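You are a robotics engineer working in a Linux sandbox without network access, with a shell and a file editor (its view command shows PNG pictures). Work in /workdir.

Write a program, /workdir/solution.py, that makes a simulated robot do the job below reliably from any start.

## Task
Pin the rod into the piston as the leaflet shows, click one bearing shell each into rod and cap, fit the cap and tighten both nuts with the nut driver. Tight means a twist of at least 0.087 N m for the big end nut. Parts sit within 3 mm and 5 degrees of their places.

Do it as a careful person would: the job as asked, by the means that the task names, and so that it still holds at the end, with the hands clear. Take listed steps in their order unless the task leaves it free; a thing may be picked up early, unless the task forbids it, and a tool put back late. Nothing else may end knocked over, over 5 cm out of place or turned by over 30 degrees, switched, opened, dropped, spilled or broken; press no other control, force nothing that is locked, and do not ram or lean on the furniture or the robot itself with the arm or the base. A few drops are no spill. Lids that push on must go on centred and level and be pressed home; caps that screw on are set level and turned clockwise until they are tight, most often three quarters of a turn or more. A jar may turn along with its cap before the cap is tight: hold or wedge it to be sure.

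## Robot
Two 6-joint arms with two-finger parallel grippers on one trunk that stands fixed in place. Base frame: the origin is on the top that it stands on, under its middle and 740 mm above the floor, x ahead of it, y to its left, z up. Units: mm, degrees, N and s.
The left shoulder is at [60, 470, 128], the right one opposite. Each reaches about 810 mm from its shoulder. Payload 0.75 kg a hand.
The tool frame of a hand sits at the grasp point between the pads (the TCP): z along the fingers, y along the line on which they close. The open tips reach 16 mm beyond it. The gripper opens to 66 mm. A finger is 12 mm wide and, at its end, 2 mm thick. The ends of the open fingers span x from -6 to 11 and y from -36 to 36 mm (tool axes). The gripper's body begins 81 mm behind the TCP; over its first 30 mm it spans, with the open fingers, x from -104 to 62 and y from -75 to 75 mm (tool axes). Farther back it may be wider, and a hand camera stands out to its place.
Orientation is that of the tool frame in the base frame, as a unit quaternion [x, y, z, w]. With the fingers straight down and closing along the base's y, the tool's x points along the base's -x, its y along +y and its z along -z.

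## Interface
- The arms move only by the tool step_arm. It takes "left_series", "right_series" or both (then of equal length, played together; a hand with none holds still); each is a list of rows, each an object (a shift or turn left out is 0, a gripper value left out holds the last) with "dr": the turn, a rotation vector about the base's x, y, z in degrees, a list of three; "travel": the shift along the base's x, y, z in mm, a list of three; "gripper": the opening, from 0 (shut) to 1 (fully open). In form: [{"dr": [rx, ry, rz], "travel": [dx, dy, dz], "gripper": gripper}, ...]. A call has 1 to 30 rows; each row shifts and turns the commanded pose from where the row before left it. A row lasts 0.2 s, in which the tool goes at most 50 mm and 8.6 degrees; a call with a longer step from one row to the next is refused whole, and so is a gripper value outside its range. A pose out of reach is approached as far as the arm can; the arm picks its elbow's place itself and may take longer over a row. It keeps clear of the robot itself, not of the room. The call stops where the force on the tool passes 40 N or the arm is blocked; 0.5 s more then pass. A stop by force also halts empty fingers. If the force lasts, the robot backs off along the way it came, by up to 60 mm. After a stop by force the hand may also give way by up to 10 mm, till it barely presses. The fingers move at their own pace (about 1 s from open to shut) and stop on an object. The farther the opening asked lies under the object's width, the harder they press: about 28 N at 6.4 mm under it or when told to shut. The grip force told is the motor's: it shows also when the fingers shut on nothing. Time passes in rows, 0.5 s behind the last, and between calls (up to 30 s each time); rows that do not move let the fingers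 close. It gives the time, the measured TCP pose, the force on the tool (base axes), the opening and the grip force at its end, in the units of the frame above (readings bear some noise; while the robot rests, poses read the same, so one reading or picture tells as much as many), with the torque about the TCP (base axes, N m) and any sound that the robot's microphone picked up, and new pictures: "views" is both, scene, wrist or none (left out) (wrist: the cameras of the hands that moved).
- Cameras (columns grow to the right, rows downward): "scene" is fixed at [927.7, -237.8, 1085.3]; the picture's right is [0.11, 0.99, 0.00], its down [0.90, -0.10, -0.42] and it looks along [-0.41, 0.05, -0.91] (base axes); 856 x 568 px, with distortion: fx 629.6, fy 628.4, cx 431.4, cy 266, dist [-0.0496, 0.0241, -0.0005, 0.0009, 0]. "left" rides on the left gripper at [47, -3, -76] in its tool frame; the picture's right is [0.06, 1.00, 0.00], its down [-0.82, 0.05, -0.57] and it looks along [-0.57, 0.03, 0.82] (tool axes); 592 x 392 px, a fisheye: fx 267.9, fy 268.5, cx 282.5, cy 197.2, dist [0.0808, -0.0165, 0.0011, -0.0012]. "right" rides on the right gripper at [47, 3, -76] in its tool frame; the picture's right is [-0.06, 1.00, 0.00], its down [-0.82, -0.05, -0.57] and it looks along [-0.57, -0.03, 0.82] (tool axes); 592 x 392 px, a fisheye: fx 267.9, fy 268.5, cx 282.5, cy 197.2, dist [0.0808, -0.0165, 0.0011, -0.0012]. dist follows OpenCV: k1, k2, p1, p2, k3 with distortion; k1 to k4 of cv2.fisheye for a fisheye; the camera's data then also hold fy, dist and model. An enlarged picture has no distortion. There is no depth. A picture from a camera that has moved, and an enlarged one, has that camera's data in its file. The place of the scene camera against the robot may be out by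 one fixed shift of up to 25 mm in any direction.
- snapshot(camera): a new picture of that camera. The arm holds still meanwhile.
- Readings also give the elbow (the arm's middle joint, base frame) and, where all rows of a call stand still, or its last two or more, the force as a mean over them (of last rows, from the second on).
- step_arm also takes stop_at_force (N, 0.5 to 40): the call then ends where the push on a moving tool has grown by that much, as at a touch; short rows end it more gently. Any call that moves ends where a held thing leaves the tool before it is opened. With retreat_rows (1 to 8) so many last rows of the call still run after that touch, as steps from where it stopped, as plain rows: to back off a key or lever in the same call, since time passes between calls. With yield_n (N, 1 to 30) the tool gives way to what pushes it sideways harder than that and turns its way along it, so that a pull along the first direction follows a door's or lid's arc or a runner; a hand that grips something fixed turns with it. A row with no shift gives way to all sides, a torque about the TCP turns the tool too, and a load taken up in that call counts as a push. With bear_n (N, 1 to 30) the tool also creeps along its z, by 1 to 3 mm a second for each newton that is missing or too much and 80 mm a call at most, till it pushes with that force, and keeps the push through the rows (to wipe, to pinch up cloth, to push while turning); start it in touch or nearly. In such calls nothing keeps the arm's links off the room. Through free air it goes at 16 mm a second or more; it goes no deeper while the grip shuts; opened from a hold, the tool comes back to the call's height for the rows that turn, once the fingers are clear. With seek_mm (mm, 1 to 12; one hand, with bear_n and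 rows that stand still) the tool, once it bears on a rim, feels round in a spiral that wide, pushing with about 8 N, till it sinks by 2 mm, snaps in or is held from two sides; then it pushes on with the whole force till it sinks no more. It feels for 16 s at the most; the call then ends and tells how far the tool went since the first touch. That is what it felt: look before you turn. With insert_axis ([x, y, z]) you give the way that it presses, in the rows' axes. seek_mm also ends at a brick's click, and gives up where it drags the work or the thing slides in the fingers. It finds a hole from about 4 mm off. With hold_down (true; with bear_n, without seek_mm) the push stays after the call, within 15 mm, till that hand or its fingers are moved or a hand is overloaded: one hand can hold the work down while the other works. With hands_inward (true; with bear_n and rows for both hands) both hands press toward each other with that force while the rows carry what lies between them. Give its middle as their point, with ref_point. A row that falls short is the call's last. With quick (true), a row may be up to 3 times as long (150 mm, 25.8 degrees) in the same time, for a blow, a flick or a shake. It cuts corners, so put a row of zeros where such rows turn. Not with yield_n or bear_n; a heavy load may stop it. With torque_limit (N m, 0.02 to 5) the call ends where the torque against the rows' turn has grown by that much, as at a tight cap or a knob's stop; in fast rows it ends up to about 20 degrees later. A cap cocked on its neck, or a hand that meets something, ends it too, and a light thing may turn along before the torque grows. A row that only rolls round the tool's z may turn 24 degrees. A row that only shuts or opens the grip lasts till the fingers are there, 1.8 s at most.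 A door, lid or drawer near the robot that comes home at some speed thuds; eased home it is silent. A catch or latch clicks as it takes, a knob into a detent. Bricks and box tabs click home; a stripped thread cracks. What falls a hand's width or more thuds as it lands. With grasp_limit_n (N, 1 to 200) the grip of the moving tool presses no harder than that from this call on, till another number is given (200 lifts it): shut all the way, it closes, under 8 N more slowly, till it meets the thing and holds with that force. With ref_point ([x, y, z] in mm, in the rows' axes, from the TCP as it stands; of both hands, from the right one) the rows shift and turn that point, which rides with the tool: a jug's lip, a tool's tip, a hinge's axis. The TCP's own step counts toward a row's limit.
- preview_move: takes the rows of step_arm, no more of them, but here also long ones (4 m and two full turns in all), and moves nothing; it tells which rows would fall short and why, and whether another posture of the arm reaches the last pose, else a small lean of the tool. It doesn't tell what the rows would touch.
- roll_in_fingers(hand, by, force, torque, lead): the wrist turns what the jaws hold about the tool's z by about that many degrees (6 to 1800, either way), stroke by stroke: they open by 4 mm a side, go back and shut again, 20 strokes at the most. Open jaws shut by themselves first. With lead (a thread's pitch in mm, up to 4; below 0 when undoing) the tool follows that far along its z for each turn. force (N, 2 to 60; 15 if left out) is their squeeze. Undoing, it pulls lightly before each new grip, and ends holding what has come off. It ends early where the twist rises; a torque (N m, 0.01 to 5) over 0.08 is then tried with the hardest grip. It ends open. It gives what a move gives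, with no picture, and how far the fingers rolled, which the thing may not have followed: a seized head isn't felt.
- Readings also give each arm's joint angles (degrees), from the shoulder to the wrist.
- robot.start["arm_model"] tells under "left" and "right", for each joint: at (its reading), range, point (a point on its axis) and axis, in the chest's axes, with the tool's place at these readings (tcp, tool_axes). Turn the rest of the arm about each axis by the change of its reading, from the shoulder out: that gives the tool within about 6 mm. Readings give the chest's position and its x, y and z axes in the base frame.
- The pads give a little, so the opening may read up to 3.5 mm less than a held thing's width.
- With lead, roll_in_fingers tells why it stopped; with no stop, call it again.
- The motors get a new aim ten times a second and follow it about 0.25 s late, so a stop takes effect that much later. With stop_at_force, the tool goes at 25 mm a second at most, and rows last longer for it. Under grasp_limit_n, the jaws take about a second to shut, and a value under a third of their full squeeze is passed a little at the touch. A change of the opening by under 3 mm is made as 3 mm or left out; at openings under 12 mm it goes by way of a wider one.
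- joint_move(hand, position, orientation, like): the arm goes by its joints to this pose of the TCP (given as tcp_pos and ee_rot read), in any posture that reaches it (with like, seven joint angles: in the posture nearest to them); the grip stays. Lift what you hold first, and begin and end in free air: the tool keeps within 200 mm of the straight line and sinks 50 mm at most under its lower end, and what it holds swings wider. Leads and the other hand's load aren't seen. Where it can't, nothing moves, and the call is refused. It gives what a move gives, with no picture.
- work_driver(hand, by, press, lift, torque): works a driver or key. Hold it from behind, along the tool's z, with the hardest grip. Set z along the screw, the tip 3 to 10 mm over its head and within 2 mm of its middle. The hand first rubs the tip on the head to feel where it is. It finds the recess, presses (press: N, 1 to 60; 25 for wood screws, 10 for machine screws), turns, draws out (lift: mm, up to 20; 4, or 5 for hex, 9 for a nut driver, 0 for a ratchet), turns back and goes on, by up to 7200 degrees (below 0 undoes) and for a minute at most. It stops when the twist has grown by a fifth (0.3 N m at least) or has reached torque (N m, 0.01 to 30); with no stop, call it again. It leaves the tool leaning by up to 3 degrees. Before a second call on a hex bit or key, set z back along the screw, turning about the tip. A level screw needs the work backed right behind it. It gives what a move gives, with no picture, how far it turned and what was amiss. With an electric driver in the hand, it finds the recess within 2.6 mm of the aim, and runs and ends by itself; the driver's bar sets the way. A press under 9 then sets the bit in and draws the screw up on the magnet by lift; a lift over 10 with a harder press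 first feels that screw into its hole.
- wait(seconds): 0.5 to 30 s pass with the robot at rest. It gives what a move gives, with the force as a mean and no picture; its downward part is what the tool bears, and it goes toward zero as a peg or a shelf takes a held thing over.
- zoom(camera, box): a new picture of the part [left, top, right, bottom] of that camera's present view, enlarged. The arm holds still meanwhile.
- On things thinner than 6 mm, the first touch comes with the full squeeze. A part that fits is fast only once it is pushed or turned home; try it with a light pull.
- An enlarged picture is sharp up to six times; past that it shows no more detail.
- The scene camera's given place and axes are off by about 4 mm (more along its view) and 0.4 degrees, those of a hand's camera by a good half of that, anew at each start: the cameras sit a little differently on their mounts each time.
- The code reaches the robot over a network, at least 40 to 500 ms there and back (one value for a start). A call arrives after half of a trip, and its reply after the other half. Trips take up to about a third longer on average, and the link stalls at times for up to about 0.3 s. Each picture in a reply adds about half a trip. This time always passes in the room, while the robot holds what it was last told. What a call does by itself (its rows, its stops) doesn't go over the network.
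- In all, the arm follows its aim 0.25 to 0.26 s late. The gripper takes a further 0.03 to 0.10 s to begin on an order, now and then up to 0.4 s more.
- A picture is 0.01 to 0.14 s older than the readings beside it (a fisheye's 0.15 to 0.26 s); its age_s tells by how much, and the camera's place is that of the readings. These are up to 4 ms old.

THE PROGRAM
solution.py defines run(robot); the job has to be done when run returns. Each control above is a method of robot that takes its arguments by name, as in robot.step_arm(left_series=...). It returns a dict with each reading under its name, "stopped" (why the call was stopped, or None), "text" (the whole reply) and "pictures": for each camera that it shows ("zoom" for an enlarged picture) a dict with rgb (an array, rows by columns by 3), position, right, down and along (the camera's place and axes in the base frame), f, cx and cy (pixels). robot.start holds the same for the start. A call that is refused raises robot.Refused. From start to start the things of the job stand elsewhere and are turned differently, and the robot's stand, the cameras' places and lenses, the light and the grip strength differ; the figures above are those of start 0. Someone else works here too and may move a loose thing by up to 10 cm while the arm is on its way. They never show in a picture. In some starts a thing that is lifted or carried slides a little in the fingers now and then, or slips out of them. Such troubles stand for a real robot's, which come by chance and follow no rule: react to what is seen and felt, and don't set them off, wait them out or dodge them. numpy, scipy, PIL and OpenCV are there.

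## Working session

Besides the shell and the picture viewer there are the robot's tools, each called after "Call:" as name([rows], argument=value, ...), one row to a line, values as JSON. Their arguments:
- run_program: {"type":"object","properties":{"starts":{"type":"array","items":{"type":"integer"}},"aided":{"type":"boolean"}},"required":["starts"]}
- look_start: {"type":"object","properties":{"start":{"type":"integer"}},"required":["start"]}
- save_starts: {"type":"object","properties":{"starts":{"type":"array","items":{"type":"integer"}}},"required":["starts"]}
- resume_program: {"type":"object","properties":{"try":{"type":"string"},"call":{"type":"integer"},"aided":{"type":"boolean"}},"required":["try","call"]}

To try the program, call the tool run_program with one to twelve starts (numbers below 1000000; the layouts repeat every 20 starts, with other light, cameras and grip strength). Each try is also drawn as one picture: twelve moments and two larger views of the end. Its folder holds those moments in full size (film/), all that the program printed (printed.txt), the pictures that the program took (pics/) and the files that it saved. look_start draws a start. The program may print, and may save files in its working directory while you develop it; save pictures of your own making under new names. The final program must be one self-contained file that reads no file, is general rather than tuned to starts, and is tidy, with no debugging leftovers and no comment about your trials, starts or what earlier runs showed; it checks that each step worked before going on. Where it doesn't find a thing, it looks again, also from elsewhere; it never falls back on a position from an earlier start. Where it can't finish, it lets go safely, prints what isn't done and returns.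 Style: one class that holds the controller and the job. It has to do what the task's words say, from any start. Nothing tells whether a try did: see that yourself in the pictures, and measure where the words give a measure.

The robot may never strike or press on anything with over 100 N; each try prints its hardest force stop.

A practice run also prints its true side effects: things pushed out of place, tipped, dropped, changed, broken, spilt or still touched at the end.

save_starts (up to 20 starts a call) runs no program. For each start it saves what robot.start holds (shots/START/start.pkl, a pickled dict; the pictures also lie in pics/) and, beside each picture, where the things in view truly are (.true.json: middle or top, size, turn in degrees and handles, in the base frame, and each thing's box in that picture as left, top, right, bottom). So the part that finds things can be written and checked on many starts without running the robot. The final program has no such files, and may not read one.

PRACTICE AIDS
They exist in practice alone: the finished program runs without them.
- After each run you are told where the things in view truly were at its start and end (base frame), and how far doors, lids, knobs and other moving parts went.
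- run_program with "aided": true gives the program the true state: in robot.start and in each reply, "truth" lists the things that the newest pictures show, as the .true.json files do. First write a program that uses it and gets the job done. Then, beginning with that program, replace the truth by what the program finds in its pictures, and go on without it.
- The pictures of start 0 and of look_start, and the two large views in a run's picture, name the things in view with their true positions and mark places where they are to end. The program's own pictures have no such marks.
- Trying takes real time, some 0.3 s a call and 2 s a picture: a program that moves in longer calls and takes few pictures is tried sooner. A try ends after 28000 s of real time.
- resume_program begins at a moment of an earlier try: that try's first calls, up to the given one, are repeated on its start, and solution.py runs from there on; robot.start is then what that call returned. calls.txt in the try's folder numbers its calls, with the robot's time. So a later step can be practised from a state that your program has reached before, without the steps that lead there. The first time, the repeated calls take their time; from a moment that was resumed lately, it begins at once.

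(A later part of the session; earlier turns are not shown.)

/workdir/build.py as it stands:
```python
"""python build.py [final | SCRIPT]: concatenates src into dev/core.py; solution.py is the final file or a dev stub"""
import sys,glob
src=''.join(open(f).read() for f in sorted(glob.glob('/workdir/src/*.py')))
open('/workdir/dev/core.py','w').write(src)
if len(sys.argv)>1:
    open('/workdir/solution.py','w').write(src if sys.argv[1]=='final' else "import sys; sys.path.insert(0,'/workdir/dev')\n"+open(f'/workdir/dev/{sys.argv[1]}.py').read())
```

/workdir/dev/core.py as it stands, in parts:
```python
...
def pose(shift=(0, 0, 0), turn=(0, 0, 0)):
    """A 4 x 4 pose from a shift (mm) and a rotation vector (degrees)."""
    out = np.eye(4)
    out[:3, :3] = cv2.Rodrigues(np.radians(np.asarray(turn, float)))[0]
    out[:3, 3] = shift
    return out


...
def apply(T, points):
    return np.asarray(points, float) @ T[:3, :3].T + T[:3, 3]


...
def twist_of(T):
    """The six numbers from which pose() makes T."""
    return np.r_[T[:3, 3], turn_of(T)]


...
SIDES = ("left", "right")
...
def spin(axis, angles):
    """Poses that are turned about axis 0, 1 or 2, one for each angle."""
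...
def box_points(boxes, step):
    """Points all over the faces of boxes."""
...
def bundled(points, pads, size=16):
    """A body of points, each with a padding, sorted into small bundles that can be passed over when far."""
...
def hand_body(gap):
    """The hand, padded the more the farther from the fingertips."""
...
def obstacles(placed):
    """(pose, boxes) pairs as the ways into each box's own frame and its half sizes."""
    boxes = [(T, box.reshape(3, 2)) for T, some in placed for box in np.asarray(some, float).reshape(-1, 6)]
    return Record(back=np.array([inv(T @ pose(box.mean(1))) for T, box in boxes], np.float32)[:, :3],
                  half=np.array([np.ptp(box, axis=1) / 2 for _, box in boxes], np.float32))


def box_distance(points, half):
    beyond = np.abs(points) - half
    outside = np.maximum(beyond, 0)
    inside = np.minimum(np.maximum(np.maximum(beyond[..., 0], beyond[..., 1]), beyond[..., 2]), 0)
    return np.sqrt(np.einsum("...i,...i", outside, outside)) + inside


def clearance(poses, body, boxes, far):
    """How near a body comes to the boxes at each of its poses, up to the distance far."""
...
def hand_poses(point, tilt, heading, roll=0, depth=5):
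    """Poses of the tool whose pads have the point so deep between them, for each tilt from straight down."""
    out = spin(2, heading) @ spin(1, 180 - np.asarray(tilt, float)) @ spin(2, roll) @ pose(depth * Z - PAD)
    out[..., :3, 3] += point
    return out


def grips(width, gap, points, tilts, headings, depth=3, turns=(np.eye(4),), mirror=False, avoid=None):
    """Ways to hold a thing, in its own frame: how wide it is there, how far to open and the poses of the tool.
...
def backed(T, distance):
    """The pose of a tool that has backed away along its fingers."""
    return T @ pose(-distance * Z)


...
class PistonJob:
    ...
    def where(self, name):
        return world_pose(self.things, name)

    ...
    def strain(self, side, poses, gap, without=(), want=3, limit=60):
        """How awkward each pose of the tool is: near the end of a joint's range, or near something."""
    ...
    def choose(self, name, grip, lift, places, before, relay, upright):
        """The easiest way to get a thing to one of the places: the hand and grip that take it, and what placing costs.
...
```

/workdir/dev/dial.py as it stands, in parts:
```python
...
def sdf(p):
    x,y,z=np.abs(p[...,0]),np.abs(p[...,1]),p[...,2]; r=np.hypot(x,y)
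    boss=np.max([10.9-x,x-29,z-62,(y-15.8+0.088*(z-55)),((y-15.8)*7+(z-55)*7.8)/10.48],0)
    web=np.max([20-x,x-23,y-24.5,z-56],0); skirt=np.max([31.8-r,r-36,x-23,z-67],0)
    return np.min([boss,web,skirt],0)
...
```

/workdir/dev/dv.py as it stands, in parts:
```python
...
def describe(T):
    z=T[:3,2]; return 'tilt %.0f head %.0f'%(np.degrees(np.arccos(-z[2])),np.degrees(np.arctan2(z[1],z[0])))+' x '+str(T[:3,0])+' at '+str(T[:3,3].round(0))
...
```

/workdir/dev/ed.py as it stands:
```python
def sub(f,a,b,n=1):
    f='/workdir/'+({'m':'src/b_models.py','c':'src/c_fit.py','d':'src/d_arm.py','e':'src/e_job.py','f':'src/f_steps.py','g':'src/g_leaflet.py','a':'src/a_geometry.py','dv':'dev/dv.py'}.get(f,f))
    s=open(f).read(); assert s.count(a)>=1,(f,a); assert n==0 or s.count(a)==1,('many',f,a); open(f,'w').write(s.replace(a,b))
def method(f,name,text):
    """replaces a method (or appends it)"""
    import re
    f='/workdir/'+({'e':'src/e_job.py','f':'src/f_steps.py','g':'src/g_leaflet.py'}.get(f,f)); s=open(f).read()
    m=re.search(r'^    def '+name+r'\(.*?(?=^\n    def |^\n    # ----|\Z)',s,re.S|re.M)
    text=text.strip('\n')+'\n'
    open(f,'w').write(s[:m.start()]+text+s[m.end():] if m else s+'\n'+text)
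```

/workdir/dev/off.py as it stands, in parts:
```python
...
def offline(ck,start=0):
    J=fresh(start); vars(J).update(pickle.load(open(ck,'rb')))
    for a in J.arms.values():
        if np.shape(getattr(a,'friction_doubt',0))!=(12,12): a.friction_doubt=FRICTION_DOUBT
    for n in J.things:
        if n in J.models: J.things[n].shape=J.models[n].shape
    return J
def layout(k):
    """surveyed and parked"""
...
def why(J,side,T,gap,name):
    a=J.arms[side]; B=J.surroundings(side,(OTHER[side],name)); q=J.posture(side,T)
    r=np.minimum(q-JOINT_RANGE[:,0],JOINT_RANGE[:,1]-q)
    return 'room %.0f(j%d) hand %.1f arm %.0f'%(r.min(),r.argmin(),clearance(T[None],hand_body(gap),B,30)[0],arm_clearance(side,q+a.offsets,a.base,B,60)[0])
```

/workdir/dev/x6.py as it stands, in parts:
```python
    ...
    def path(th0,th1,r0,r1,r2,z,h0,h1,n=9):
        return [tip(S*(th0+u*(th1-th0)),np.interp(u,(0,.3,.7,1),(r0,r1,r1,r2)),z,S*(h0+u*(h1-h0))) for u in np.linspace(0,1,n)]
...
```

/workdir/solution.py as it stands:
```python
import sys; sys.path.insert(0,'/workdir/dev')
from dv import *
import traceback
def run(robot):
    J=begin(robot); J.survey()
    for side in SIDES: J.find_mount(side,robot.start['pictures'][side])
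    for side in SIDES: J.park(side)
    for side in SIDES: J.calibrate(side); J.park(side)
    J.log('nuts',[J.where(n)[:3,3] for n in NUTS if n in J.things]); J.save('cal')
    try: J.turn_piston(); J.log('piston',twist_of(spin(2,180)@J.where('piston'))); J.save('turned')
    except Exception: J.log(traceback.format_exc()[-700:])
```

```bash
cd /workdir; python build.py; cd dev; cat > /tmp/d1.py <<'E'
import sys; sys.path.insert(0,'/workdir/dev')
from off import *
J=offline('/workdir/runs/039_start0/ck_cal.pkl')
wall = grips(4.2, 13, [(-16.8, -28.3, 63.6)], (40, 43, 46, 48), [-35], turns=spin(2, [0, 180]), mirror=True)
for side in SIDES:
  for T in wall.poses:
    W=J.where('piston')@T
    if W[0,2]<0 or W[2,0]<0: continue
    print(side,describe(W))
    for nm,P,g in (('at',W,13),('back',backed(W,40),13),('up',pose(20*Z)@W,4),('out',pose(26*Z-58*X)@W,4)):
        print('    ',nm,why(J,side,P,g,'piston'),'%.1f'%J.strain(side,P[None],g,['piston'],5)[0])
E
python /tmp/d1.py | head -90
```

```text
left tilt 40 head -35 x [ 0.63 -0.44  0.64] at [-26. -22.  72.]
     at room 15(j5) hand -9.0 arm 60 111.1
     back room 16(j5) hand 4.4 arm 60 0.4
     up room 14(j5) hand -1.3 arm 60 22.4
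     out room 21(j4) hand 29.3 arm 55 0.1
left tilt 43 head -35 x [ 0.6  -0.42  0.68] at [-26. -22.  71.]
     at room 17(j4) hand -5.6 arm 60 63.9
     back room 17(j4) hand 8.3 arm 60 0.2
     up room 17(j5) hand -3.6 arm 60 42.0
     out room 17(j4) hand 22.8 arm 49 0.2
left tilt 46 head -35 x [ 0.57 -0.4   0.72] at [-26. -22.  70.]
     at room 12(j4) hand -2.4 arm 60 30.8
     back room 12(j4) hand 12.0 arm 60 0.4
     up room 15(j4) hand -2.4 arm 60 30.7
     out room 13(j4) hand 16.7 arm 43 0.3
left tilt 48 head -35 x [ 0.55 -0.38  0.74] at [-27. -21.  70.]
     at room 9(j4) hand -0.2 arm 60 15.9
     back room 9(j4) hand 14.4 arm 60 0.5
     up room 12(j4) hand -0.2 arm 60 15.7
     out room 10(j4) hand 12.8 arm 39 0.4
left tilt 40 head 35 x [0.63 0.44 0.64] at [-26.  22.  72.]
     at room -22(j2) hand -9.0 arm -7 23118.8
     back room -22(j2) hand 4.4 arm -9 23118.8
     up room -22(j2) hand -1.3 arm -6 23118.8
     out room 1(j2) hand 28.7 arm -1 24.4
left tilt 43 head 35 x [0.6  0.42 0.68] at [-26.  22.  71.]
     at room -22(j2) hand -5.6 arm -6 23118.8
     back room -22(j2) hand 8.3 arm -9 23118.8
     up room -22(j2) hand -3.6 arm -9 23118.8
     out room 1(j2) hand 22.2 arm -6 19.2
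left tilt 46 head 35 x [0.57 0.4  0.72] at [-26.  22.  70.]
     at room -22(j2) hand -2.4 arm -8 23118.8
     back room -22(j2) hand 7.1 arm -11 23118.8
     up room -22(j2) hand -2.4 arm -8 23118.8
     out room 2(j2) hand 16.0 arm -9 22.9
left tilt 48 head 35 x [0.55 0.38 0.74] at [-27.  21.  70.]
     at room -22(j2) hand -0.2 arm -8 23118.8
     back room -22(j2) hand 4.9 arm -12 23118.8
     up room -22(j2) hand -0.2 arm -9 23118.8
     out room 2(j2) hand 12.1 arm -10 24.3
right tilt 40 head -35 x [ 0.63 -0.44  0.64] at [-26. -22.  72.]
     at room -22(j2) hand -9.0 arm -12 23135.4
     back room -22(j2) hand 4.4 arm -12 23135.4
     up room -22(j2) hand -1.3 arm -12 23135.4
     out room -22(j2) hand 29.3 arm -12 23135.4
right tilt 43 head -35 x [ 0.6  -0.42  0.68] at [-26. -22.  71.]
     at room -22(j2) hand -5.6 arm -12 23135.4
     back room -22(j2) hand 8.3 arm -12 23135.4
     up room -22(j2) hand -3.6 arm -12 23135.4
     out room -22(j2) hand 22.8 arm -12 23135.4
right tilt 46 head -35 x [ 0.57 -0.4   0.72] at [-26. -22.  70.]
     at room -22(j2) hand -2.4 arm -11 23135.4
     back room -22(j2) hand 12.0 arm -12 23135.4
     up room -22(j2) hand -2.4 arm -12 23135.4
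     out room -22(j2) hand 16.7 arm -12 23135.4
right tilt 48 head -35 x [ 0.55 -0.38  0.74] at [-27. -21.  70.]
     at room -22(j2) hand -0.2 arm -12 23135.4
     back room -22(j2) hand 14.4 arm -11 23135.4
     up room -22(j2) hand -0.2 arm -12 23135.4
     out room -22(j2) hand 12.8 arm -12 23135.4
right tilt 40 head 35 x [0.63 0.44 0.64] at [-26.  22.  72.]
     at room 11(j1) hand -9.0 arm -11 111.2
     back room 15(j5) hand 4.4 arm -3 13.1
     up room 9(j2) hand -1.3 arm -12 47.4
     out room 22(j5) hand 28.7 arm 2 7.1
right tilt 43 head 35 x [0.6  0.42 0.68] at [-26.  22.  71.]
     at room 13(j1) hand -5.6 arm -11 64.0
     back room 19(j5) hand 8.3 arm -0 9.4
     up room 14(j1) hand -3.6 arm -10 63.7
     out room 23(j4) hand 22.2 arm 8 3.0
right tilt 46 head 35 x [0.57 0.4  0.72] at [-26.  22.  70.]
     at room 15(j1) hand -2.4 arm -10 52.3
     back room 18(j4) hand 7.1 arm 5 4.6
     up room 16(j1) hand -2.4 arm -8 50.2
     out room 19(j4) hand 16.0 arm 13 1.0
right tilt 48 head 35 x [0.55 0.38 0.74] at [-27.  21.  70.]
     at room 16(j1) hand -0.2 arm -9 36.5
     back room 15(j4) hand 4.9 arm 9 2.5
     up room 17(j1) hand -0.2 arm -8 34.2
     out room 16(j4) hand 12.1 arm 13 1.0
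```

```bash
cd /workdir; cat dev/dial.py; ls -t /tmp/*.py | head -10; cat $(ls -t /tmp/*.py | sed -n 2p)
```

```text
from off import *
def sdf(p):
    x,y,z=np.abs(p[...,0]),np.abs(p[...,1]),p[...,2]; r=np.hypot(x,y)
    boss=np.max([10.9-x,x-29,z-62,(y-15.8+0.088*(z-55)),((y-15.8)*7+(z-55)*7.8)/10.48],0)
    web=np.max([20-x,x-23,y-24.5,z-56],0); skirt=np.max([31.8-r,r-36,x-23,z-67],0)
    return np.min([boss,web,skirt],0)
H=np.r_[16.1:-14:-1.0]; S=np.array(FINGER_SECTIONS)[::-1]
pts=np.concatenate([box_points([np.array([np.interp(h,S[:,0],S[:,1]),np.interp(h,S[:,0],S[:,2]),-np.interp(h,S[:,0],S[:,4]),np.interp(h,S[:,0],S[:,4]),h,h])],1.0) for h in H])
pts=np.unique(pts.round(2),axis=0)
edge=np.array([np.isclose(p[0],np.interp(p[2],S[:,0],S[:,1]),atol=.02) or np.isclose(p[0],np.interp(p[2],S[:,0],S[:,2]),atol=.02) or np.isclose(abs(p[1]),np.interp(p[2],S[:,0],S[:,4]),atol=.02) or p[2]>16 for p in pts]); pts=pts[edge]
def tool(th,r,z,h,tilt=47):
    T=hand_poses((0,0,0),tilt,h,180,0)
    if T[2,0]<0: T=hand_poses((0,0,0),tilt,h,0,0)
    low=apply(T,np.array([-1.6,0,16.1])); T[:3,3]+=np.array([r*np.cos(np.radians(th)),r*np.sin(np.radians(th)),z])-low; return T
def depth(T,psi):
    w=apply(T,pts); w=w[w[:,2]<68]; return sdf(apply(spin(2,-psi),w)).min()
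def stroke(psi,th0,th1,r,z,h0,h1,off=(0,0,0),tilt=47):
    start=None; worst=9
    for s in np.linspace(0,1,int((th1-th0)/2.5)+1):
        T=pose(off)@tool(th0+s*(th1-th0),r,z,h0+s*(h1-h0),tilt); d=depth(T,psi)
        if start is None: start=d
        elif d<0:
            D=[(depth(T,psi+k),k) for k in range(9)]; ok=[k for e,k in D if e>=0]
            psi+=ok[0] if ok else max(D)[1]; worst=min(worst,0 if ok else max(D)[0])
    return psi,start,worst
if __name__=='__main__':
    J=layout(15); B=obstacles([(np.eye(4),J.models['board'].boxes)])
    print('post clearance: rows heading, cols angle',list(range(115,246,10)))
    for h in (-20,-10,0,10,20,30,40,50): print(h,clearance(np.array([tool(th,29,57.5,h) for th in range(115,246,10)]),hand_body(0),B,9).round(0))
    offs=[(0,0,0),(1.2,0,0),(-1.2,0,0),(0,0,1.3),(0,0,-1.3)]
    for r,z in ((27,58),(29,57.5),(30.5,55)):
      for th1,h1 in ((225,30),(235,30),(235,40)):
        print('boss',r,z,th1,h1,[tuple(np.round(stroke(0,143,th1,r,z,0,h1,o),1).tolist()) for o in offs])
/tmp/d1.py
```

```bash
cd /workdir/dev; cat > /tmp/d2.py <<'E'
import sys; sys.path.insert(0,'/workdir/dev')
from off import *
from dial import sdf
J=layout(0); B=obstacles([(np.eye(4),J.models['board'].boxes)])
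S=np.array(FINGER_SECTIONS)[::-1]
def fpts(gap):
    out=[]
    for h in np.r_[16.1:-16:-1.0]:
        x0,x1,y0,y1=[np.interp(h,S[:,0],S[:,k]) for k in range(1,5)]
        out.append(box_points([np.array([x0,x1,gap/2+y0,gap/2+y1,h,h])],1.2))
    p=np.unique(np.concatenate(out).round(2),axis=0); return p*[1,1,1],p*[1,-1,1]
def up(point,tilt,h):
    T=hand_poses(point,tilt,h,180,3)
    return T if T[2,0]>0 else hand_poses(point,tilt,h,0,3)
# which part of the hand is near the posts
for pt,h,t,g in (((-16.8,-28.3,63.6),-35,46,13),((-17.5,-29.1,61.5),-28,47,10),((-16.8,-28.3,63.6),-30,46,13)):
    T=up(pt,t,h); body=hand_body(g); P=body.points.reshape(-1,3); W=apply(T,P)
    d=np.array([box_distance(W@b[:,:3].T+b[:,3],hf) for b,hf in zip(B.back,B.half)])
    k=np.unravel_index(d.argmin(),d.shape); print(pt,h,t,'min',d.min(),'tool pt',P[k[1]],'world',W[k[1]],'pad',body.pads.ravel()[k[1]])
    print('   piston',[min(sdf(apply(backed(T,b),f)).min() for b in (0,3,6,10)).round(1) for f in fpts(g)])
E
python /tmp/d2.py
```

```text
(-16.8, -28.3, 63.6) -35 46 min 1.7877330116371333 tool pt [ 22.  -60.8 -76. ] world [-23.79  50.82 138.95] pad 4.1445
   piston [np.float64(3.3), np.float64(2.5)]
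(-17.5, -29.1, 61.5) -28 47 min 2.7993894488043196 tool pt [9.95 9.36 7.  ] world [-21.83 -37.4   70.53] pad 0.4095
   piston [np.float64(2.9), np.float64(0.9)]
(-16.8, -28.3, 63.6) -30 46 min 2.3778741631043037 tool pt [ 9.95 10.86  7.  ] world [-22.03 -37.82  72.62] pad 0.4095
   piston [np.float64(3.4), np.float64(2.4)]
```

```bash
cd /workdir/dev; cat >> /tmp/d2.py <<'E'
print()
for h in (-28,-30,-32,-34):
  for t in (38,42,46,50):
    T=up((-16.8,-28.3,63.6),t,h)
    c=[clearance(np.array([pose(dz*Z)@T for dz in zz]),hand_body(g),B,9).min().round(1) for zz,g in (([0],13),([0,5,10,15,20,26],4))]
    print(h,t,c,[float(min(sdf(apply(backed(T,b),f)).min() for b in (0,3,6,10)).round(1)) for f in fpts(13)])
E
python /tmp/d2.py | tail -16
```

```text
-28 38 [np.float64(-2.5), np.float64(-2.5)] [3.4, 2.3]
-28 42 [np.float64(-0.2), np.float64(0.1)] [3.4, 2.1]
-28 46 [np.float64(1.8), np.float64(3.8)] [3.4, 2.2]
-28 50 [np.float64(2.1), np.float64(4.0)] [3.4, 1.9]
-30 38 [np.float64(-5.0), np.float64(-5.0)] [3.4, 2.5]
-30 42 [np.float64(-1.2), np.float64(-0.1)] [3.4, 2.3]
-30 46 [np.float64(2.0), np.float64(2.5)] [3.4, 2.4]
-30 50 [np.float64(2.3), np.float64(2.8)] [3.4, 1.8]
-32 38 [np.float64(-7.5), np.float64(-7.5)] [3.4, 2.8]
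-32 42 [np.float64(-2.8), np.float64(-2.8)] [3.4, 2.6]
-32 46 [np.float64(1.4), np.float64(1.6)] [3.4, 2.6]
-32 50 [np.float64(2.6), np.float64(1.7)] [3.4, 1.6]
-34 38 [np.float64(-8.5), np.float64(-8.5)] [3.4, 3.0]
-34 42 [np.float64(-5.4), np.float64(-5.4)] [3.4, 2.8]
-34 46 [np.float64(-1.0), np.float64(-1.0)] [3.4, 2.6]
-34 50 [np.float64(2.0), np.float64(-0.0)] [3.4, 1.5]
```

```bash
cd /workdir/dev; python - <<'E'
from ed import *
sub('g','(40, 43, 46, 48), [-35]','(44, 46, 48, 50), [-29]')
E
cd ..; python build.py; cat > /tmp/d3.py <<'E'
import sys; sys.path.insert(0,'/workdir/dev')
from off import *
wall = grips(4.2, 13, [(-16.8, -28.3, 63.6)], (44, 46, 48, 50), [-29], turns=spin(2, [0, 180]), mirror=True)
seat, way = spin(2, 180), [20 * Z, 26 * Z - 58 * X]
for k in range(20):
    J=layout(k); J.log=lambda *a:print(k,*a)
    J.choose('piston',wall,way,[seat],way,None,pose(-15*Z))
E
python /tmp/d3.py
```

```text
0 choose piston [('ld', 23997.9), ('ls', 13.7), ('rd', 34240.9), ('rs', 92.7)] tilt 48 head -29 x [ 0.59 -0.32  0.74] at [-27. -23.  70.] 0.0s
1 choose piston [('ld', 23997.9), ('ls', 56.6), ('rd', 34193.4), ('rs', 19.1)] tilt 46 head 29 x [0.61 0.34 0.72] at [-27.  23.  70.] 0.0s
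2 choose piston [('ld', 23997.9), ('ls', 13.7), ('rd', 34194.1), ('rs', 13.9)] tilt 50 head -29 x [ 0.56 -0.31  0.77] at [-27. -22.  69.] 0.0s
3 choose piston [('ld', 23997.9), ('ls', 17.7), ('rd', 34193.4), ('rs', 12.9)] tilt 50 head 29 x [0.56 0.31 0.77] at [-27.  22.  69.] 0.0s
4 choose piston [('ld', 23997.9), ('ls', 13.7), ('rd', 34193.4), ('rs', 12.9)] tilt 50 head 29 x [0.56 0.31 0.77] at [-27.  22.  69.] 0.0s
5 choose piston [('ld', 34014.1), ('ls', 42.2), ('rd', 23007.0), ('rs', 44.8)] tilt 44 head -29 x [ 0.63 -0.35  0.69] at [-27. -23.  71.] 0.0s
6 choose piston [('ld', 23997.9), ('ls', 13.7), ('rd', 34252.6), ('rs', 113.1)] tilt 50 head -29 x [ 0.56 -0.31  0.77] at [-27. -22.  69.] 0.0s
7 choose piston [('ld', 23997.9), ('ls', 29.1), ('rd', 34193.4), ('rs', 19.5)] tilt 46 head 29 x [0.61 0.34 0.72] at [-27.  23.  70.] 0.0s
8 choose piston [('ld', 23997.9), ('ls', 13.7), ('rd', 34193.4), ('rs', 12.9)] tilt 50 head 29 x [0.56 0.31 0.77] at [-27.  22.  69.] 0.0s
9 choose piston [('ld', 34559.5), ('ls', 12.8), ('rd', 35967.4), ('rs', 14.2)] tilt 50 head -29 x [ 0.56 -0.31  0.77] at [-27. -22.  69.] 0.0s
10 choose piston [('ld', 42857.8), ('ls', 316.5), ('rd', 23045.0), ('rs', 31.3)] tilt 44 head 29 x [0.63 0.35 0.69] at [-27.  23.  71.] 0.0s
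11 choose piston [('ld', 31837.7), ('ls', 13.1), ('rd', 22994.6), ('rs', 14.9)] tilt 50 head -29 x [ 0.56 -0.31  0.77] at [-27. -22.  69.] 0.0s
12 choose piston [('ld', 23997.9), ('ls', 13.7), ('rd', 34194.2), ('rs', 13.4)] tilt 50 head 29 x [0.56 0.31 0.77] at [-27.  22.  69.] 0.0s
13 choose piston [('ld', 23997.9), ('ls', 13.7), ('rd', 34193.4), ('rs', 12.9)] tilt 50 head 29 x [0.56 0.31 0.77] at [-27.  22.  69.] 0.0s
14 choose piston [('ld', 23997.9), ('ls', 13.7), ('rd', 34193.4), ('rs', 16.1)] tilt 50 head -29 x [ 0.56 -0.31  0.77] at [-27. -22.  69.] 0.0s
15 choose piston [('ld', 34007.1), ('ls', 12.6), ('rd', 22994.3), ('rs', 13.4)] tilt 50 head -29 x [ 0.56 -0.31  0.77] at [-27. -22.  69.] 0.0s
16 choose piston [('ld', 23074.9), ('ls', 193.0), ('rd', 22984.5), ('rs', 11.8)] tilt 50 head -29 x [ 0.56 -0.31  0.77] at [-27. -22.  69.] 0.0s
17 choose piston [('ld', 23997.9), ('ls', 13.7), ('rd', 34193.5), ('rs', 17.2)] tilt 50 head -29 x [ 0.56 -0.31  0.77] at [-27. -22.  69.] 0.0s
18 choose piston [('ld', 23997.9), ('ls', 13.7), ('rd', 34193.7), ('rs', 15.5)] tilt 50 head -29 x [ 0.56 -0.31  0.77] at [-27. -22.  69.] 0.0s
19 choose piston [('ld', 23997.9), ('ls', 13.7), ('rd', 34227.0), ('rs', 71.5)] tilt 50 head -29 x [ 0.56 -0.31  0.77] at [-27. -22.  69.] 0.0s
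```

```bash
cd /workdir/dev; cat > /tmp/d4.py <<'E'
import sys; sys.path.insert(0,'/workdir/dev')
from off import *
for k in (5,10,7,1):
  J=layout(k); print('layout',k,twist_of(J.things['leaflet'].pose@inv(LEAFLET_LEAN)))
  wall = grips(4.2, 13, [(-16.8, -28.3, 63.6)], (44, 50), [-29], turns=spin(2, [0, 180]), mirror=True)
  for side in SIDES:
    for T in wall.poses:
      W=J.where('piston')@T
      if W[0,2]<0 or W[2,0]<0 or (W[1,2]>0)==(side=='left'): continue
      print(side,describe(W),' | '.join(why(J,side,P,g,'piston') for nm,P,g in (('at',W,13),('back',backed(W,40),13),('up',pose(20*Z)@W,4),('out',pose(26*Z-58*X)@W,4))))
E
python /tmp/d4.py
```

```text
layout 5 [-301.15   63.76   -0.02   -0.01    0.      2.87]
left tilt 44 head -29 x [ 0.63 -0.35  0.69] at [-27. -23.  71.] room 21(j1) hand 1.1 arm 16 | room 25(j4) hand 16.9 arm 23 | room 22(j1) hand 1.5 arm 18 | room 26(j4) hand 0.5 arm 23
left tilt 50 head -29 x [ 0.56 -0.31  0.77] at [-27. -22.  69.] room 18(j4) hand 2.2 arm 15 | room 18(j4) hand 16.3 arm 28 | room 20(j4) hand 3.3 arm 17 | room 21(j4) hand -11.3 arm 26
right tilt 44 head 29 x [0.63 0.35 0.69] at [-27.  23.  71.] room 18(j4) hand 1.1 arm 58 | room 19(j4) hand 16.9 arm 52 | room 21(j4) hand 1.5 arm 60 | room 21(j4) hand -3.3 arm 29
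right tilt 50 head 29 x [0.56 0.31 0.77] at [-27.  22.  69.] room 12(j4) hand 2.2 arm 46 | room 14(j4) hand 11.2 arm 38 | room 14(j4) hand 3.3 arm 52 | room 16(j4) hand -15.2 arm 17
layout 10 [-303.92  -16.75    0.06   -0.      0.      1.17]
left tilt 44 head -29 x [ 0.63 -0.35  0.69] at [-27. -23.  71.] room -22(j2) hand 1.1 arm 7 | room 4(j2) hand 16.9 arm 26 | room -22(j2) hand 1.5 arm 11 | room 9(j2) hand 4.8 arm 8
left tilt 50 head -29 x [ 0.56 -0.31  0.77] at [-27. -22.  69.] room -0(j2) hand 2.2 arm 15 | room 14(j1) hand 20.3 arm 25 | room -3(j2) hand 3.3 arm 19 | room 15(j1) hand -7.0 arm 6
right tilt 44 head 29 x [0.63 0.35 0.69] at [-27.  23.  71.] room 14(j4) hand 1.1 arm 22 | room 15(j4) hand 16.9 arm 38 | room 16(j4) hand 1.5 arm 28 | room 15(j4) hand 3.3 arm 28
right tilt 50 head 29 x [0.56 0.31 0.77] at [-27.  22.  69.] room 6(j4) hand 2.2 arm 25 | room 7(j4) hand 16.7 arm 30 | room 8(j4) hand 3.3 arm 30 | room 9(j4) hand -8.5 arm 16
layout 7 [-311.32   81.55    0.05   -0.04    0.01    1.8 ]
left tilt 44 head -29 x [ 0.63 -0.35  0.69] at [-27. -23.  71.] room 19(j4) hand 1.1 arm 4 | room 20(j4) hand 16.9 arm 29 | room 22(j4) hand 1.5 arm 6 | room 20(j4) hand 9.1 arm 28
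left tilt 50 head -29 x [ 0.56 -0.31  0.77] at [-27. -22.  69.] room 11(j4) hand 2.2 arm 6 | room 12(j4) hand 24.6 arm 32 | room 13(j4) hand 3.3 arm 11 | room 14(j4) hand -2.6 arm 21
right tilt 44 head 29 x [0.63 0.35 0.69] at [-27.  23.  71.] room 11(j1) hand 1.1 arm 51 | room 20(j1) hand 16.9 arm 51 | room 10(j2) hand 1.5 arm 55 | room 21(j1) hand 6.7 arm 27
right tilt 50 head 29 x [0.56 0.31 0.77] at [-27.  22.  69.] room 14(j1) hand 2.2 arm 41 | room 20(j4) hand 16.7 arm 42 | room 15(j1) hand 3.3 arm 47 | room 22(j4) hand -5.1 arm 19
layout 1 [-300.68  117.34    0.05   -0.06    0.01   -2.47]
left tilt 44 head -29 x [ 0.63 -0.35  0.69] at [-27. -23.  71.] room 19(j4) hand 1.1 arm -1 | room 20(j4) hand 16.9 arm 26 | room 22(j4) hand 1.5 arm 4 | room 20(j4) hand 3.6 arm 18
left tilt 50 head -29 x [ 0.56 -0.31  0.77] at [-27. -22.  69.] room 11(j4) hand 2.2 arm 5 | room 12(j4) hand 18.2 arm 20 | room 13(j4) hand 3.3 arm 12 | room 14(j4) hand -8.2 arm 11
right tilt 44 head 29 x [0.63 0.35 0.69] at [-27.  23.  71.] room 11(j1) hand 1.1 arm 58 | room 20(j1) hand 16.9 arm 60 | room 10(j2) hand 1.5 arm 55 | room 21(j1) hand 6.9 arm 46
right tilt 50 head 29 x [0.56 0.31 0.77] at [-27.  22.  69.] room 14(j1) hand 2.2 arm 59 | room 20(j4) hand 16.7 arm 60 | room 15(j1) hand 3.3 arm 60 | room 22(j4) hand -4.9 arm 35
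```

```bash
cd /workdir/dev; cat > /tmp/d5.py <<'E'
import sys; sys.path.insert(0,'/workdir/dev')
from off import *
wall = grips(4.2, 13, [(-16.8, -28.3, 63.6)], (44, 46, 48, 50), [-29], turns=spin(2, [0, 180]), mirror=True)
seat=spin(2,180)
J=layout(2); B=obstacles([(np.eye(4),J.models['board'].boxes)]); body=bundled(box_points(J.models['piston'].boxes, 9), 0.0)
for way in ([20*Z,58*Z-48*X],[20*Z,45*Z-48*X]):
  for t in (44,47,50):
    T=hand_poses((-16.8, -28.3, 63.6),t,-29,180,3)
    S=[pose(way[0]+(way[1]-way[0])*s) for s in np.linspace(0,1,9)]
    print(t,clearance(np.array(S)@T,hand_body(4),B,20).round(1),clearance(np.array(S),body,B,20).round(1))
  out=[]
  for k in range(20):
    J=layout(k); J.log=lambda *a:0
    c,_=J.choose('piston',wall,way,[seat],way,None,pose(-15*Z)); out.append((k,c.side[0],round(c.cost)))
  print(out)
E
python /tmp/d5.py
```

```text
44 [ 1.5  5.4  7.5 11.4 16.6 20.  20.  20.  20. ] [4.2 4.2 4.2 4.2 4.2 4.2 4.2 7.2 9.1]
47 [ 3.3  6.4  7.5 11.5 16.7 20.  20.  20.  20. ] [4.2 4.2 4.2 4.2 4.2 4.2 4.2 7.2 9.1]
50 [ 3.3  6.6  7.6 11.6 16.8 20.  20.  20.  20. ] [4.2 4.2 4.2 4.2 4.2 4.2 4.2 7.2 9.1]
[(0, 'l', 14), (1, 'r', 13), (2, 'r', 13), (3, 'r', 13), (4, 'r', 13), (5, 'l', 13), (6, 'l', 14), (7, 'r', 13), (8, 'r', 13), (9, 'l', 13), (10, 'r', 15), (11, 'l', 13), (12, 'r', 13), (13, 'r', 13), (14, 'r', 13), (15, 'l', 13), (16, 'r', 12), (17, 'r', 13), (18, 'r', 13), (19, 'l', 14)]
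44 [ 1.5  4.8  7.5 11.4 16.6 20.  20.  20.  20. ] [4.2 4.2 4.2 4.2 4.2 4.2 4.2 7.2 9.4]
47 [ 3.3  6.4  7.5 11.5 16.7 20.  20.  20.  20. ] [4.2 4.2 4.2 4.2 4.2 4.2 4.2 7.2 9.4]
50 [ 3.3  6.6  7.6 11.6 16.8 20.  20.  20.  20. ] [4.2 4.2 4.2 4.2 4.2 4.2 4.2 7.2 9.4]
[(0, 'l', 14), (1, 'r', 13), (2, 'r', 13), (3, 'r', 13), (4, 'r', 13), (5, 'l', 13), (6, 'l', 14), (7, 'r', 13), (8, 'r', 13), (9, 'l', 13), (10, 'r', 15), (11, 'l', 13), (12, 'r', 13), (13, 'r', 13), (14, 'r', 13), (15, 'l', 13), (16, 'r', 12), (17, 'r', 13), (18, 'r', 13), (19, 'l', 14)]
```

```bash
cd /workdir/dev; python - <<'E'
from ed import *
sub('g','[20 * Z, 26 * Z - 58 * X]','[20 * Z, 56 * Z - 54 * X]')
E
cd ..; python build.py x3
```

```text
(no output)
```

Call:
run_program(starts=[0,1])

```text
start 0: the program ran to its end; ended at 147 s after 92 calls; force stops 0; side effects: none; picture: runs/040_start0/film.png
truly, at the start (base frame, mm): forged piston rod middle [485.0, -130.0, 100.0], turned 90.0 degrees; wrist pin middle [615.0, -120.0, 35.0], turned 90.0 degrees; big end cap middle [485.0, 190.0, 34.0], turned 90.0 degrees; bearing shell middle [615.0, -240.0, 35.0], turned 90.0 degrees; bearing shell middle [515.0, -240.0, 35.0], turned 90.0 degrees; big end nut middle [395.0, 108.0, 20.0], turned 117.0 degrees; big end nut middle [457.0, 264.0, 20.0], turned -54.0 degrees; mailer leaflet middle [233.0, -860.0, 173.0], turned 90.0 degrees; piston leaflet middle [243.0, -34.0, 133.0], turned 90.0 degrees; stubby nut driver middle [575.0, 310.0, 64.0], turned 90.0 degrees; piston parts board middle [535.0, 30.0, 81.0], turned 90.0 degrees; slipper piston middle [555.0, 30.0, 41.0], turned 90.0 degrees; cylinder head leaflet middle [27.0, -860.0, 173.0], turned 90.0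 degrees
truly, at the end (base frame, mm): forged piston rod middle [485.0, -130.0, 100.0], turned 90.0 degrees; wrist pin middle [615.0, -120.0, 35.0], turned 90.0 degrees; big end cap middle [485.0, 190.0, 34.0], turned 90.0 degrees; bearing shell middle [615.0, -240.0, 35.0], turned 90.0 degrees; bearing shell middle [515.0, -240.0, 35.0], turned 90.0 degrees; big end nut middle [395.0, 108.0, 20.0], turned 117.0 degrees; big end nut middle [457.0, 264.0, 20.0], turned -54.0 degrees; slipper piston middle [555.0, 30.0, 41.0], turned -91.0 degrees; piston parts board middle [535.0, 30.0, 81.0], turned 90.0 degrees; piston leaflet middle [243.0, -34.0, 133.0], turned 90.0 degrees; stubby nut driver middle [575.0, 310.0, 64.0], turned 90.0 degrees
checkpoint cal call 21 t 42
checkpoint turned call 92 t 145

start 1: the program ran to its end; ended at 126 s after 93 calls; force stops 0; side effects: none; picture: runs/040_start1/film.png
truly, at the start (base frame, mm): forged piston rod middle [485.0, -130.0, 100.0], turned 90.0 degrees; wrist pin middle [615.0, -120.0, 35.0], turned 90.0 degrees; big end cap middle [485.0, 190.0, 34.0], turned 90.0 degrees; bearing shell middle [615.0, -240.0, 35.0], turned 90.0 degrees; bearing shell middle [515.0, -240.0, 35.0], turned 90.0 degrees; big end nut middle [421.0, 72.0, 20.0], turned -57.0 degrees; big end nut middle [457.0, 124.0, 20.0], turned -70.0 degrees; piston leaflet middle [256.0, 148.0, 133.0], turned 87.0 degrees; mailer leaflet middle [234.0, -860.0, 173.0], turned 90.0 degrees; piston parts board middle [535.0, 30.0, 81.0], turned 90.0 degrees; slipper piston middle [555.0, 30.0, 41.0], turned 90.0 degrees; stubby nut driver middle [575.0, 310.0, 64.0], turned 90.0 degrees; cylinder head leaflet middle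 [28.0, -860.0, 173.0], turned 90.0 degrees
truly, at the end (base frame, mm): forged piston rod middle [485.0, -130.0, 100.0], turned 90.0 degrees; wrist pin middle [615.0, -120.0, 35.0], turned 90.0 degrees; big end cap middle [485.0, 190.0, 34.0], turned 90.0 degrees; bearing shell middle [615.0, -240.0, 35.0], turned 90.0 degrees; bearing shell middle [515.0, -240.0, 35.0], turned 90.0 degrees; big end nut middle [421.0, 72.0, 20.0], turned -57.0 degrees; big end nut middle [457.0, 124.0, 20.0], turned -70.0 degrees; slipper piston middle [554.0, 30.0, 41.0], turned -89.0 degrees; piston parts board middle [535.0, 30.0, 81.0], turned 90.0 degrees; piston leaflet middle [256.0, 148.0, 133.0], turned 87.0 degrees; stubby nut driver middle [575.0, 310.0, 64.0], turned 90.0 degrees
checkpoint cal call 21 t 35
checkpoint turned call 93 t 125
```

```bash
cd /workdir; sed -n '/checkpoint cal/,$p' runs/040_start0/log.txt | cut -c1-190
```

```text
[21 t42] checkpoint cal
[21 t42] choose piston [('ld', 24971.9), ('ls', 13.7), ('rd', 29126.7), ('rs', 73.8)] tilt 50 head -29 x [ 0.56 -0.31  0.77] at [-27. -22.  69.] 0.0s
[23 t50] travel left tilt 50 head -29 x [ 0.56 -0.31  0.77] at [-54.  -7.  94.] 0.1s
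[24 t50] look left ok board:0.95/135 piston:0.82/451 0.1s
[24 t50]       left [-0.66 -2.06  1.33  0.18 -0.1   0.05]
[26 t52] look left ok board:0.93/126 piston:0.83/377 0.1s
[27 t54] settle left 0.44 in 1
[29 t56] settle left 0.48 in 1
[30 t58] fingers left 0 -> 4.0 force 28.1
[39 t67] look left ok board:0.94/265 piston:0.80/307 0.1s
[39 t67]       piston [-0.75 -0.81  0.07 -1.55 -0.51  4.48]
[40 t74] travel left tilt 49 head 63 x [0.32 0.57 0.76] at [-52. 266.  94.] 0.1s
[41 t74] look left ok board:0.91/10 piston:0.80/305 0.0s
[42 t75] advance piston to [-76.13 288.91   7.  ] short 0.7 off [ 0.46 -0.24  0.65 -0.06 -0.11  0.32]
[43 t76] advance piston to [-76.13 288.91  -1.  ] short 1.7 off [ 0.84 -0.08  1.72 -0.3  -0.21  0.31]
[45 t79] fingers left 17 -> 16.8 force 0.1
[48 t89] travel left tilt 48 head -114 x [-0.26 -0.61  0.75] at [-91. 342.  96.] 0.2s
[49 t89] look left ok board:0.58/38 piston:0.81/440 0.1s
[49 t89]       piston [-0.46  1.4   0.2  -0.11 -0.08 -0.1 ]
[49 t89]       left [ 0.51  0.7   1.7  -0.15  0.41  0.22]
[51 t91] look left ok board:0.43/34 piston:0.84/385 0.1s
[51 t91]       left [-0.27 -1.16 -0.21 -0.04 -0.01 -0.01]
[57 t98] settle left 0.71 in 6
[59 t101] settle left 0.14 in 1
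[60 t102] fingers left 0 -> 4.0 force 28.3
[64 t106] look left ok board:0.65/85 piston:0.86/323 0.1s
[64 t106]       piston [ 1.86 -0.98 -0.3   0.11 -0.05  4.26]
[66 t118] travel left tilt 48 head -33 x [ 0.56 -0.37  0.74] at [-82. -22. 127.] 0.2s
[67 t118] look left ok board:0.93/274 piston:0.81/303 0.1s
[75 t126] look left scene ok board:0.88/1149 piston:0.86/833 0.1s
[84 t138] settle left 0.43 in 9
[85 t139] advance piston to [ 0.  0. 11.] short -0.3 off [ 0.12  0.03 -0.32 -0.24  0.09 -0.23]
[86 t140] advance piston to [0. 0. 5.] short -0.3 off [-0.15 -0.23 -0.33 -0.14  0.11 -0.14]
[87 t142] advance piston to [ 0.  0. -1.] short 1.4 off [-0.22  0.68  1.37  0.1   0.17 -0.05]
[89 t144] fingers left 13 -> 12.8 force 0.0
[92 t145] look left scene ok board:0.91/1209 piston:0.86/909 0.2s
[92 t145]       left [-0.95 -0.59 -0.11  0.1  -0.1   0.22]
[92 t145] piston [ 0.36 -0.29  0.08  0.03 -0.01 -0.5 ]
[92 t145] checkpoint turned
```

```bash
cd /workdir; sed -n '/checkpoint cal/,$p' runs/040_start1/log.txt | cut -c1-170 | grep -v "^\[[0-9 t]*\]       "
```

```text
[21 t35] checkpoint cal
[21 t35] choose piston [('ld', 31398.4), ('ls', 30.6), ('rd', 28244.3), ('rs', 12.9)] tilt 50 head 29 x [0.56 0.31 0.77] at [-27.  22.  69.] 0.0s
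[23 t43] travel right tilt 50 head 29 x [0.56 0.31 0.77] at [-53.   6.  94.] 0.3s
[24 t43] look right ok piston:0.83/454 board:0.91/128 0.1s
[26 t44] look right ok piston:0.84/394 board:0.92/141 0.1s
[32 t50] settle right 0.85 in 6
[34 t52] settle right 0.44 in 1
[35 t53] fingers right 0 -> 4.0 force 28.4
[44 t60] look right ok piston:0.80/319 board:0.97/289 0.1s
[45 t69] travel right tilt 49 head -28 x [ 0.59 -0.29  0.76] at [-101. -251.   95.] 0.5s
[46 t69] look right ok piston:0.80/319 board:0.73/19 0.0s
[47 t70] advance piston to [-105.99 -284.44    7.  ] short 1.0 off [ 0.59 -0.01  1.04  0.04 -0.14 -0.11]
[48 t71] advance piston to [-105.99 -284.44   -1.  ] short 1.0 off [ 0.23 -0.05  0.97  0.07 -0.31  0.06]
[50 t73] fingers right 17 -> 16.9 force 0.0
[53 t83] travel right tilt 48 head 150 x [-0.57  0.34  0.75] at [ -86. -335.   96.] 0.3s
[54 t83] look right ok piston:0.80/446 board:0.93/25 0.1s
[56 t85] look right ok piston:0.77/355 board:0.93/38 0.0s
[58 t87] settle right 0.61 in 2
[60 t89] settle right 0.58 in 1
[61 t90] fingers right 0 -> 4.0 force 28.4
[65 t92] look right ok piston:0.82/314 board:0.96/92 0.1s
[67 t104] travel right tilt 48 head 32 x [0.56 0.37 0.74] at [-79.  22. 128.] 0.5s
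[68 t104] look right ok piston:0.81/309 board:0.85/271 0.1s
[76 t110] look right scene ok piston:0.78/748 board:0.84/1018 0.1s
[85 t119] settle right 1.20 in 9
[86 t120] advance piston to [ 0.  0. 11.] short -0.1 off [-0.15  0.38 -0.09 -0.04  0.05 -0.03]
[87 t121] advance piston to [0. 0. 5.] short -0.7 off [-0.02  0.4  -0.67  0.07  0.02 -0.3 ]
[88 t122] advance piston to [ 0.  0. -1.] short 0.9 off [-0.19 -0.94  0.9  -0.04  0.19  0.09]
[90 t124] fingers right 13 -> 13.0 force 0.1
[93 t125] look right scene ok piston:0.81/813 board:0.91/1054 0.2s
[93 t125] piston [ 1.1   0.23 -0.05 -0.01  0.    0.61]
[93 t125] checkpoint turned
```

```bash
cd /workdir; cat dev/x4.py dev/x2.py; ls runs | tail -40 | tr '\n' ' '
```

```text
from dv import *
def run(robot):
    J=begin(robot,'/workdir/runs/022_start0/ck_mouth.pkl'); k=J.k; side='left'; a=J.arms[side]
    rolls=spin(2,180)@spin(0,np.arange(0,360,5))
    seat=lambda: J.where('piston')@pose(PIN_HEIGHT*Z)
    def at(x,y=0,z=0):
        Ts=seat()@pose((x,y,z))@rolls
        return Ts[np.argmax((Ts[:,:3,:3]*J.where('pin')[:3,:3]).sum((1,2)))]
    def rep(t):
        d=inv(seat())@J.where('pin'); J.log(t,'front',apply(d,-28*X),'back',apply(d,28*X),'lead',(posture_for(side,a.command)-a.posture+sag(a.posture)))
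    mouth=box_points(np.array([(-70,-25,-16,16,34,62)]),99)
    def see(cams=(side,'scene'),pts=None):
        J.unsettle('piston',spread((0.5,0.5,0.05),(0.1,0.1,1))); J.unsettle('rod',spread(0.5,0.4)); J.loosened('pin')
        J.look(cams,['pin','piston'],pts); rep('look'); J.log('piston',twist_of(J.where('piston')))
    pts=np.array([-28*X])
    J.move(side,pose(-8*X)@J.things[side].pose); see()
    J.move(side,J.tool_for('pin',at(-88,0,-3))); see(); v=J.shot(side,box_points(np.array([(-29,-29,-16,16,34,62)]),99)); J.draw([v],['pin','piston'],['board'],None,'_mouth')
    J.move(side,J.tool_for('pin',at(-63,2))); see(); see((side,),mouth)
    J.bring('pin',at(-58.5,2.2),X,pts,0.7); rep('58.5'); see((side,),mouth); J.save('near')
    for y in (2.2,1.6,1.0,0.5,0,-0.5):
        short=J.advance('pin',at(-55.5,y),X,1); rep(y); see((side,),mouth)
        if short<0.5: break
    f=1
    for x in (-53,-50,-45,-40):
        for n in range(3):
            short=J.advance('pin',at(x),X,f); rep((x,f))
            if short<2: break
            f+=1.5
        else: break
    see((side,),mouth); J.save('in')
from dv import *
def jm(J,side,q):
    T=tool_pose(side,q)
    r=J.robot.joint_move(hand=side,position=T[:3,3].tolist(),orientation=Rotation.from_matrix(T[:3,:3]).as_quat().tolist(),like=J.reply[side+'_joint angles'])
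    J.take_in(r); J.arms[side].command=T; return r
def run(robot):
    J=begin(robot,'/workdir/runs/012_start0/ck_cal.pkl'); side='right'; a=J.arms[side]; out=[]
    T0=hand_poses((0,-31,240),55,35); J.travel(side,T0)
    for mode in ('jm','y1','y4','p1','p1z'):
        dice=np.random.default_rng(1); E=[]
        for k in range(11):
            goal=pose(dice.normal(size=3)*1.0)@T0; q=J.posture(side,goal); d=np.array([.3,.5,-.6,.8,.6,.8])
            for s,qq in ((-1,q-d),(1,q)):
                cmd=qq-sag(qq)+s*np.sign(d)*slack(qq); c0=posture_for(side,a.command)
                if mode=='jm': jm(J,side,cmd)
                elif mode=='y1': J.play(side,[cmd],yield_n=30)
                elif mode=='y4': J.play(side,np.linspace(c0,cmd,5)[1:],yield_n=30)
                elif mode=='p1': J.play(side,[cmd])
                elif mode=='p1z': J.play(side,[cmd]*4)
            E.append(np.r_[apply(J.things[side].pose,PAD)-apply(goal,PAD),a.posture-q])
        E=np.array(E)[1:]; J.log(mode,'mean',E.mean(0),'sd',E.std(0))
010_start0 010_start13 010_start5 011_start2 011_start4 012_start0 013_start0 014_start0 015_start0 016_start0 017_start0 018_start0 019_start0 020_start1 020_start12 020_start7 021_start0 022_start0 023_start0 024_start2 024_start9 025_start0 026_start0 027_start0 028_start0 029_start0 030_start0 031_start0 032_start0 033_start0 034_start0 035_start0 036_start0 037_start0 038_start0 038_start1 039_start0 039_start1 040_start0 040_start1 
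```

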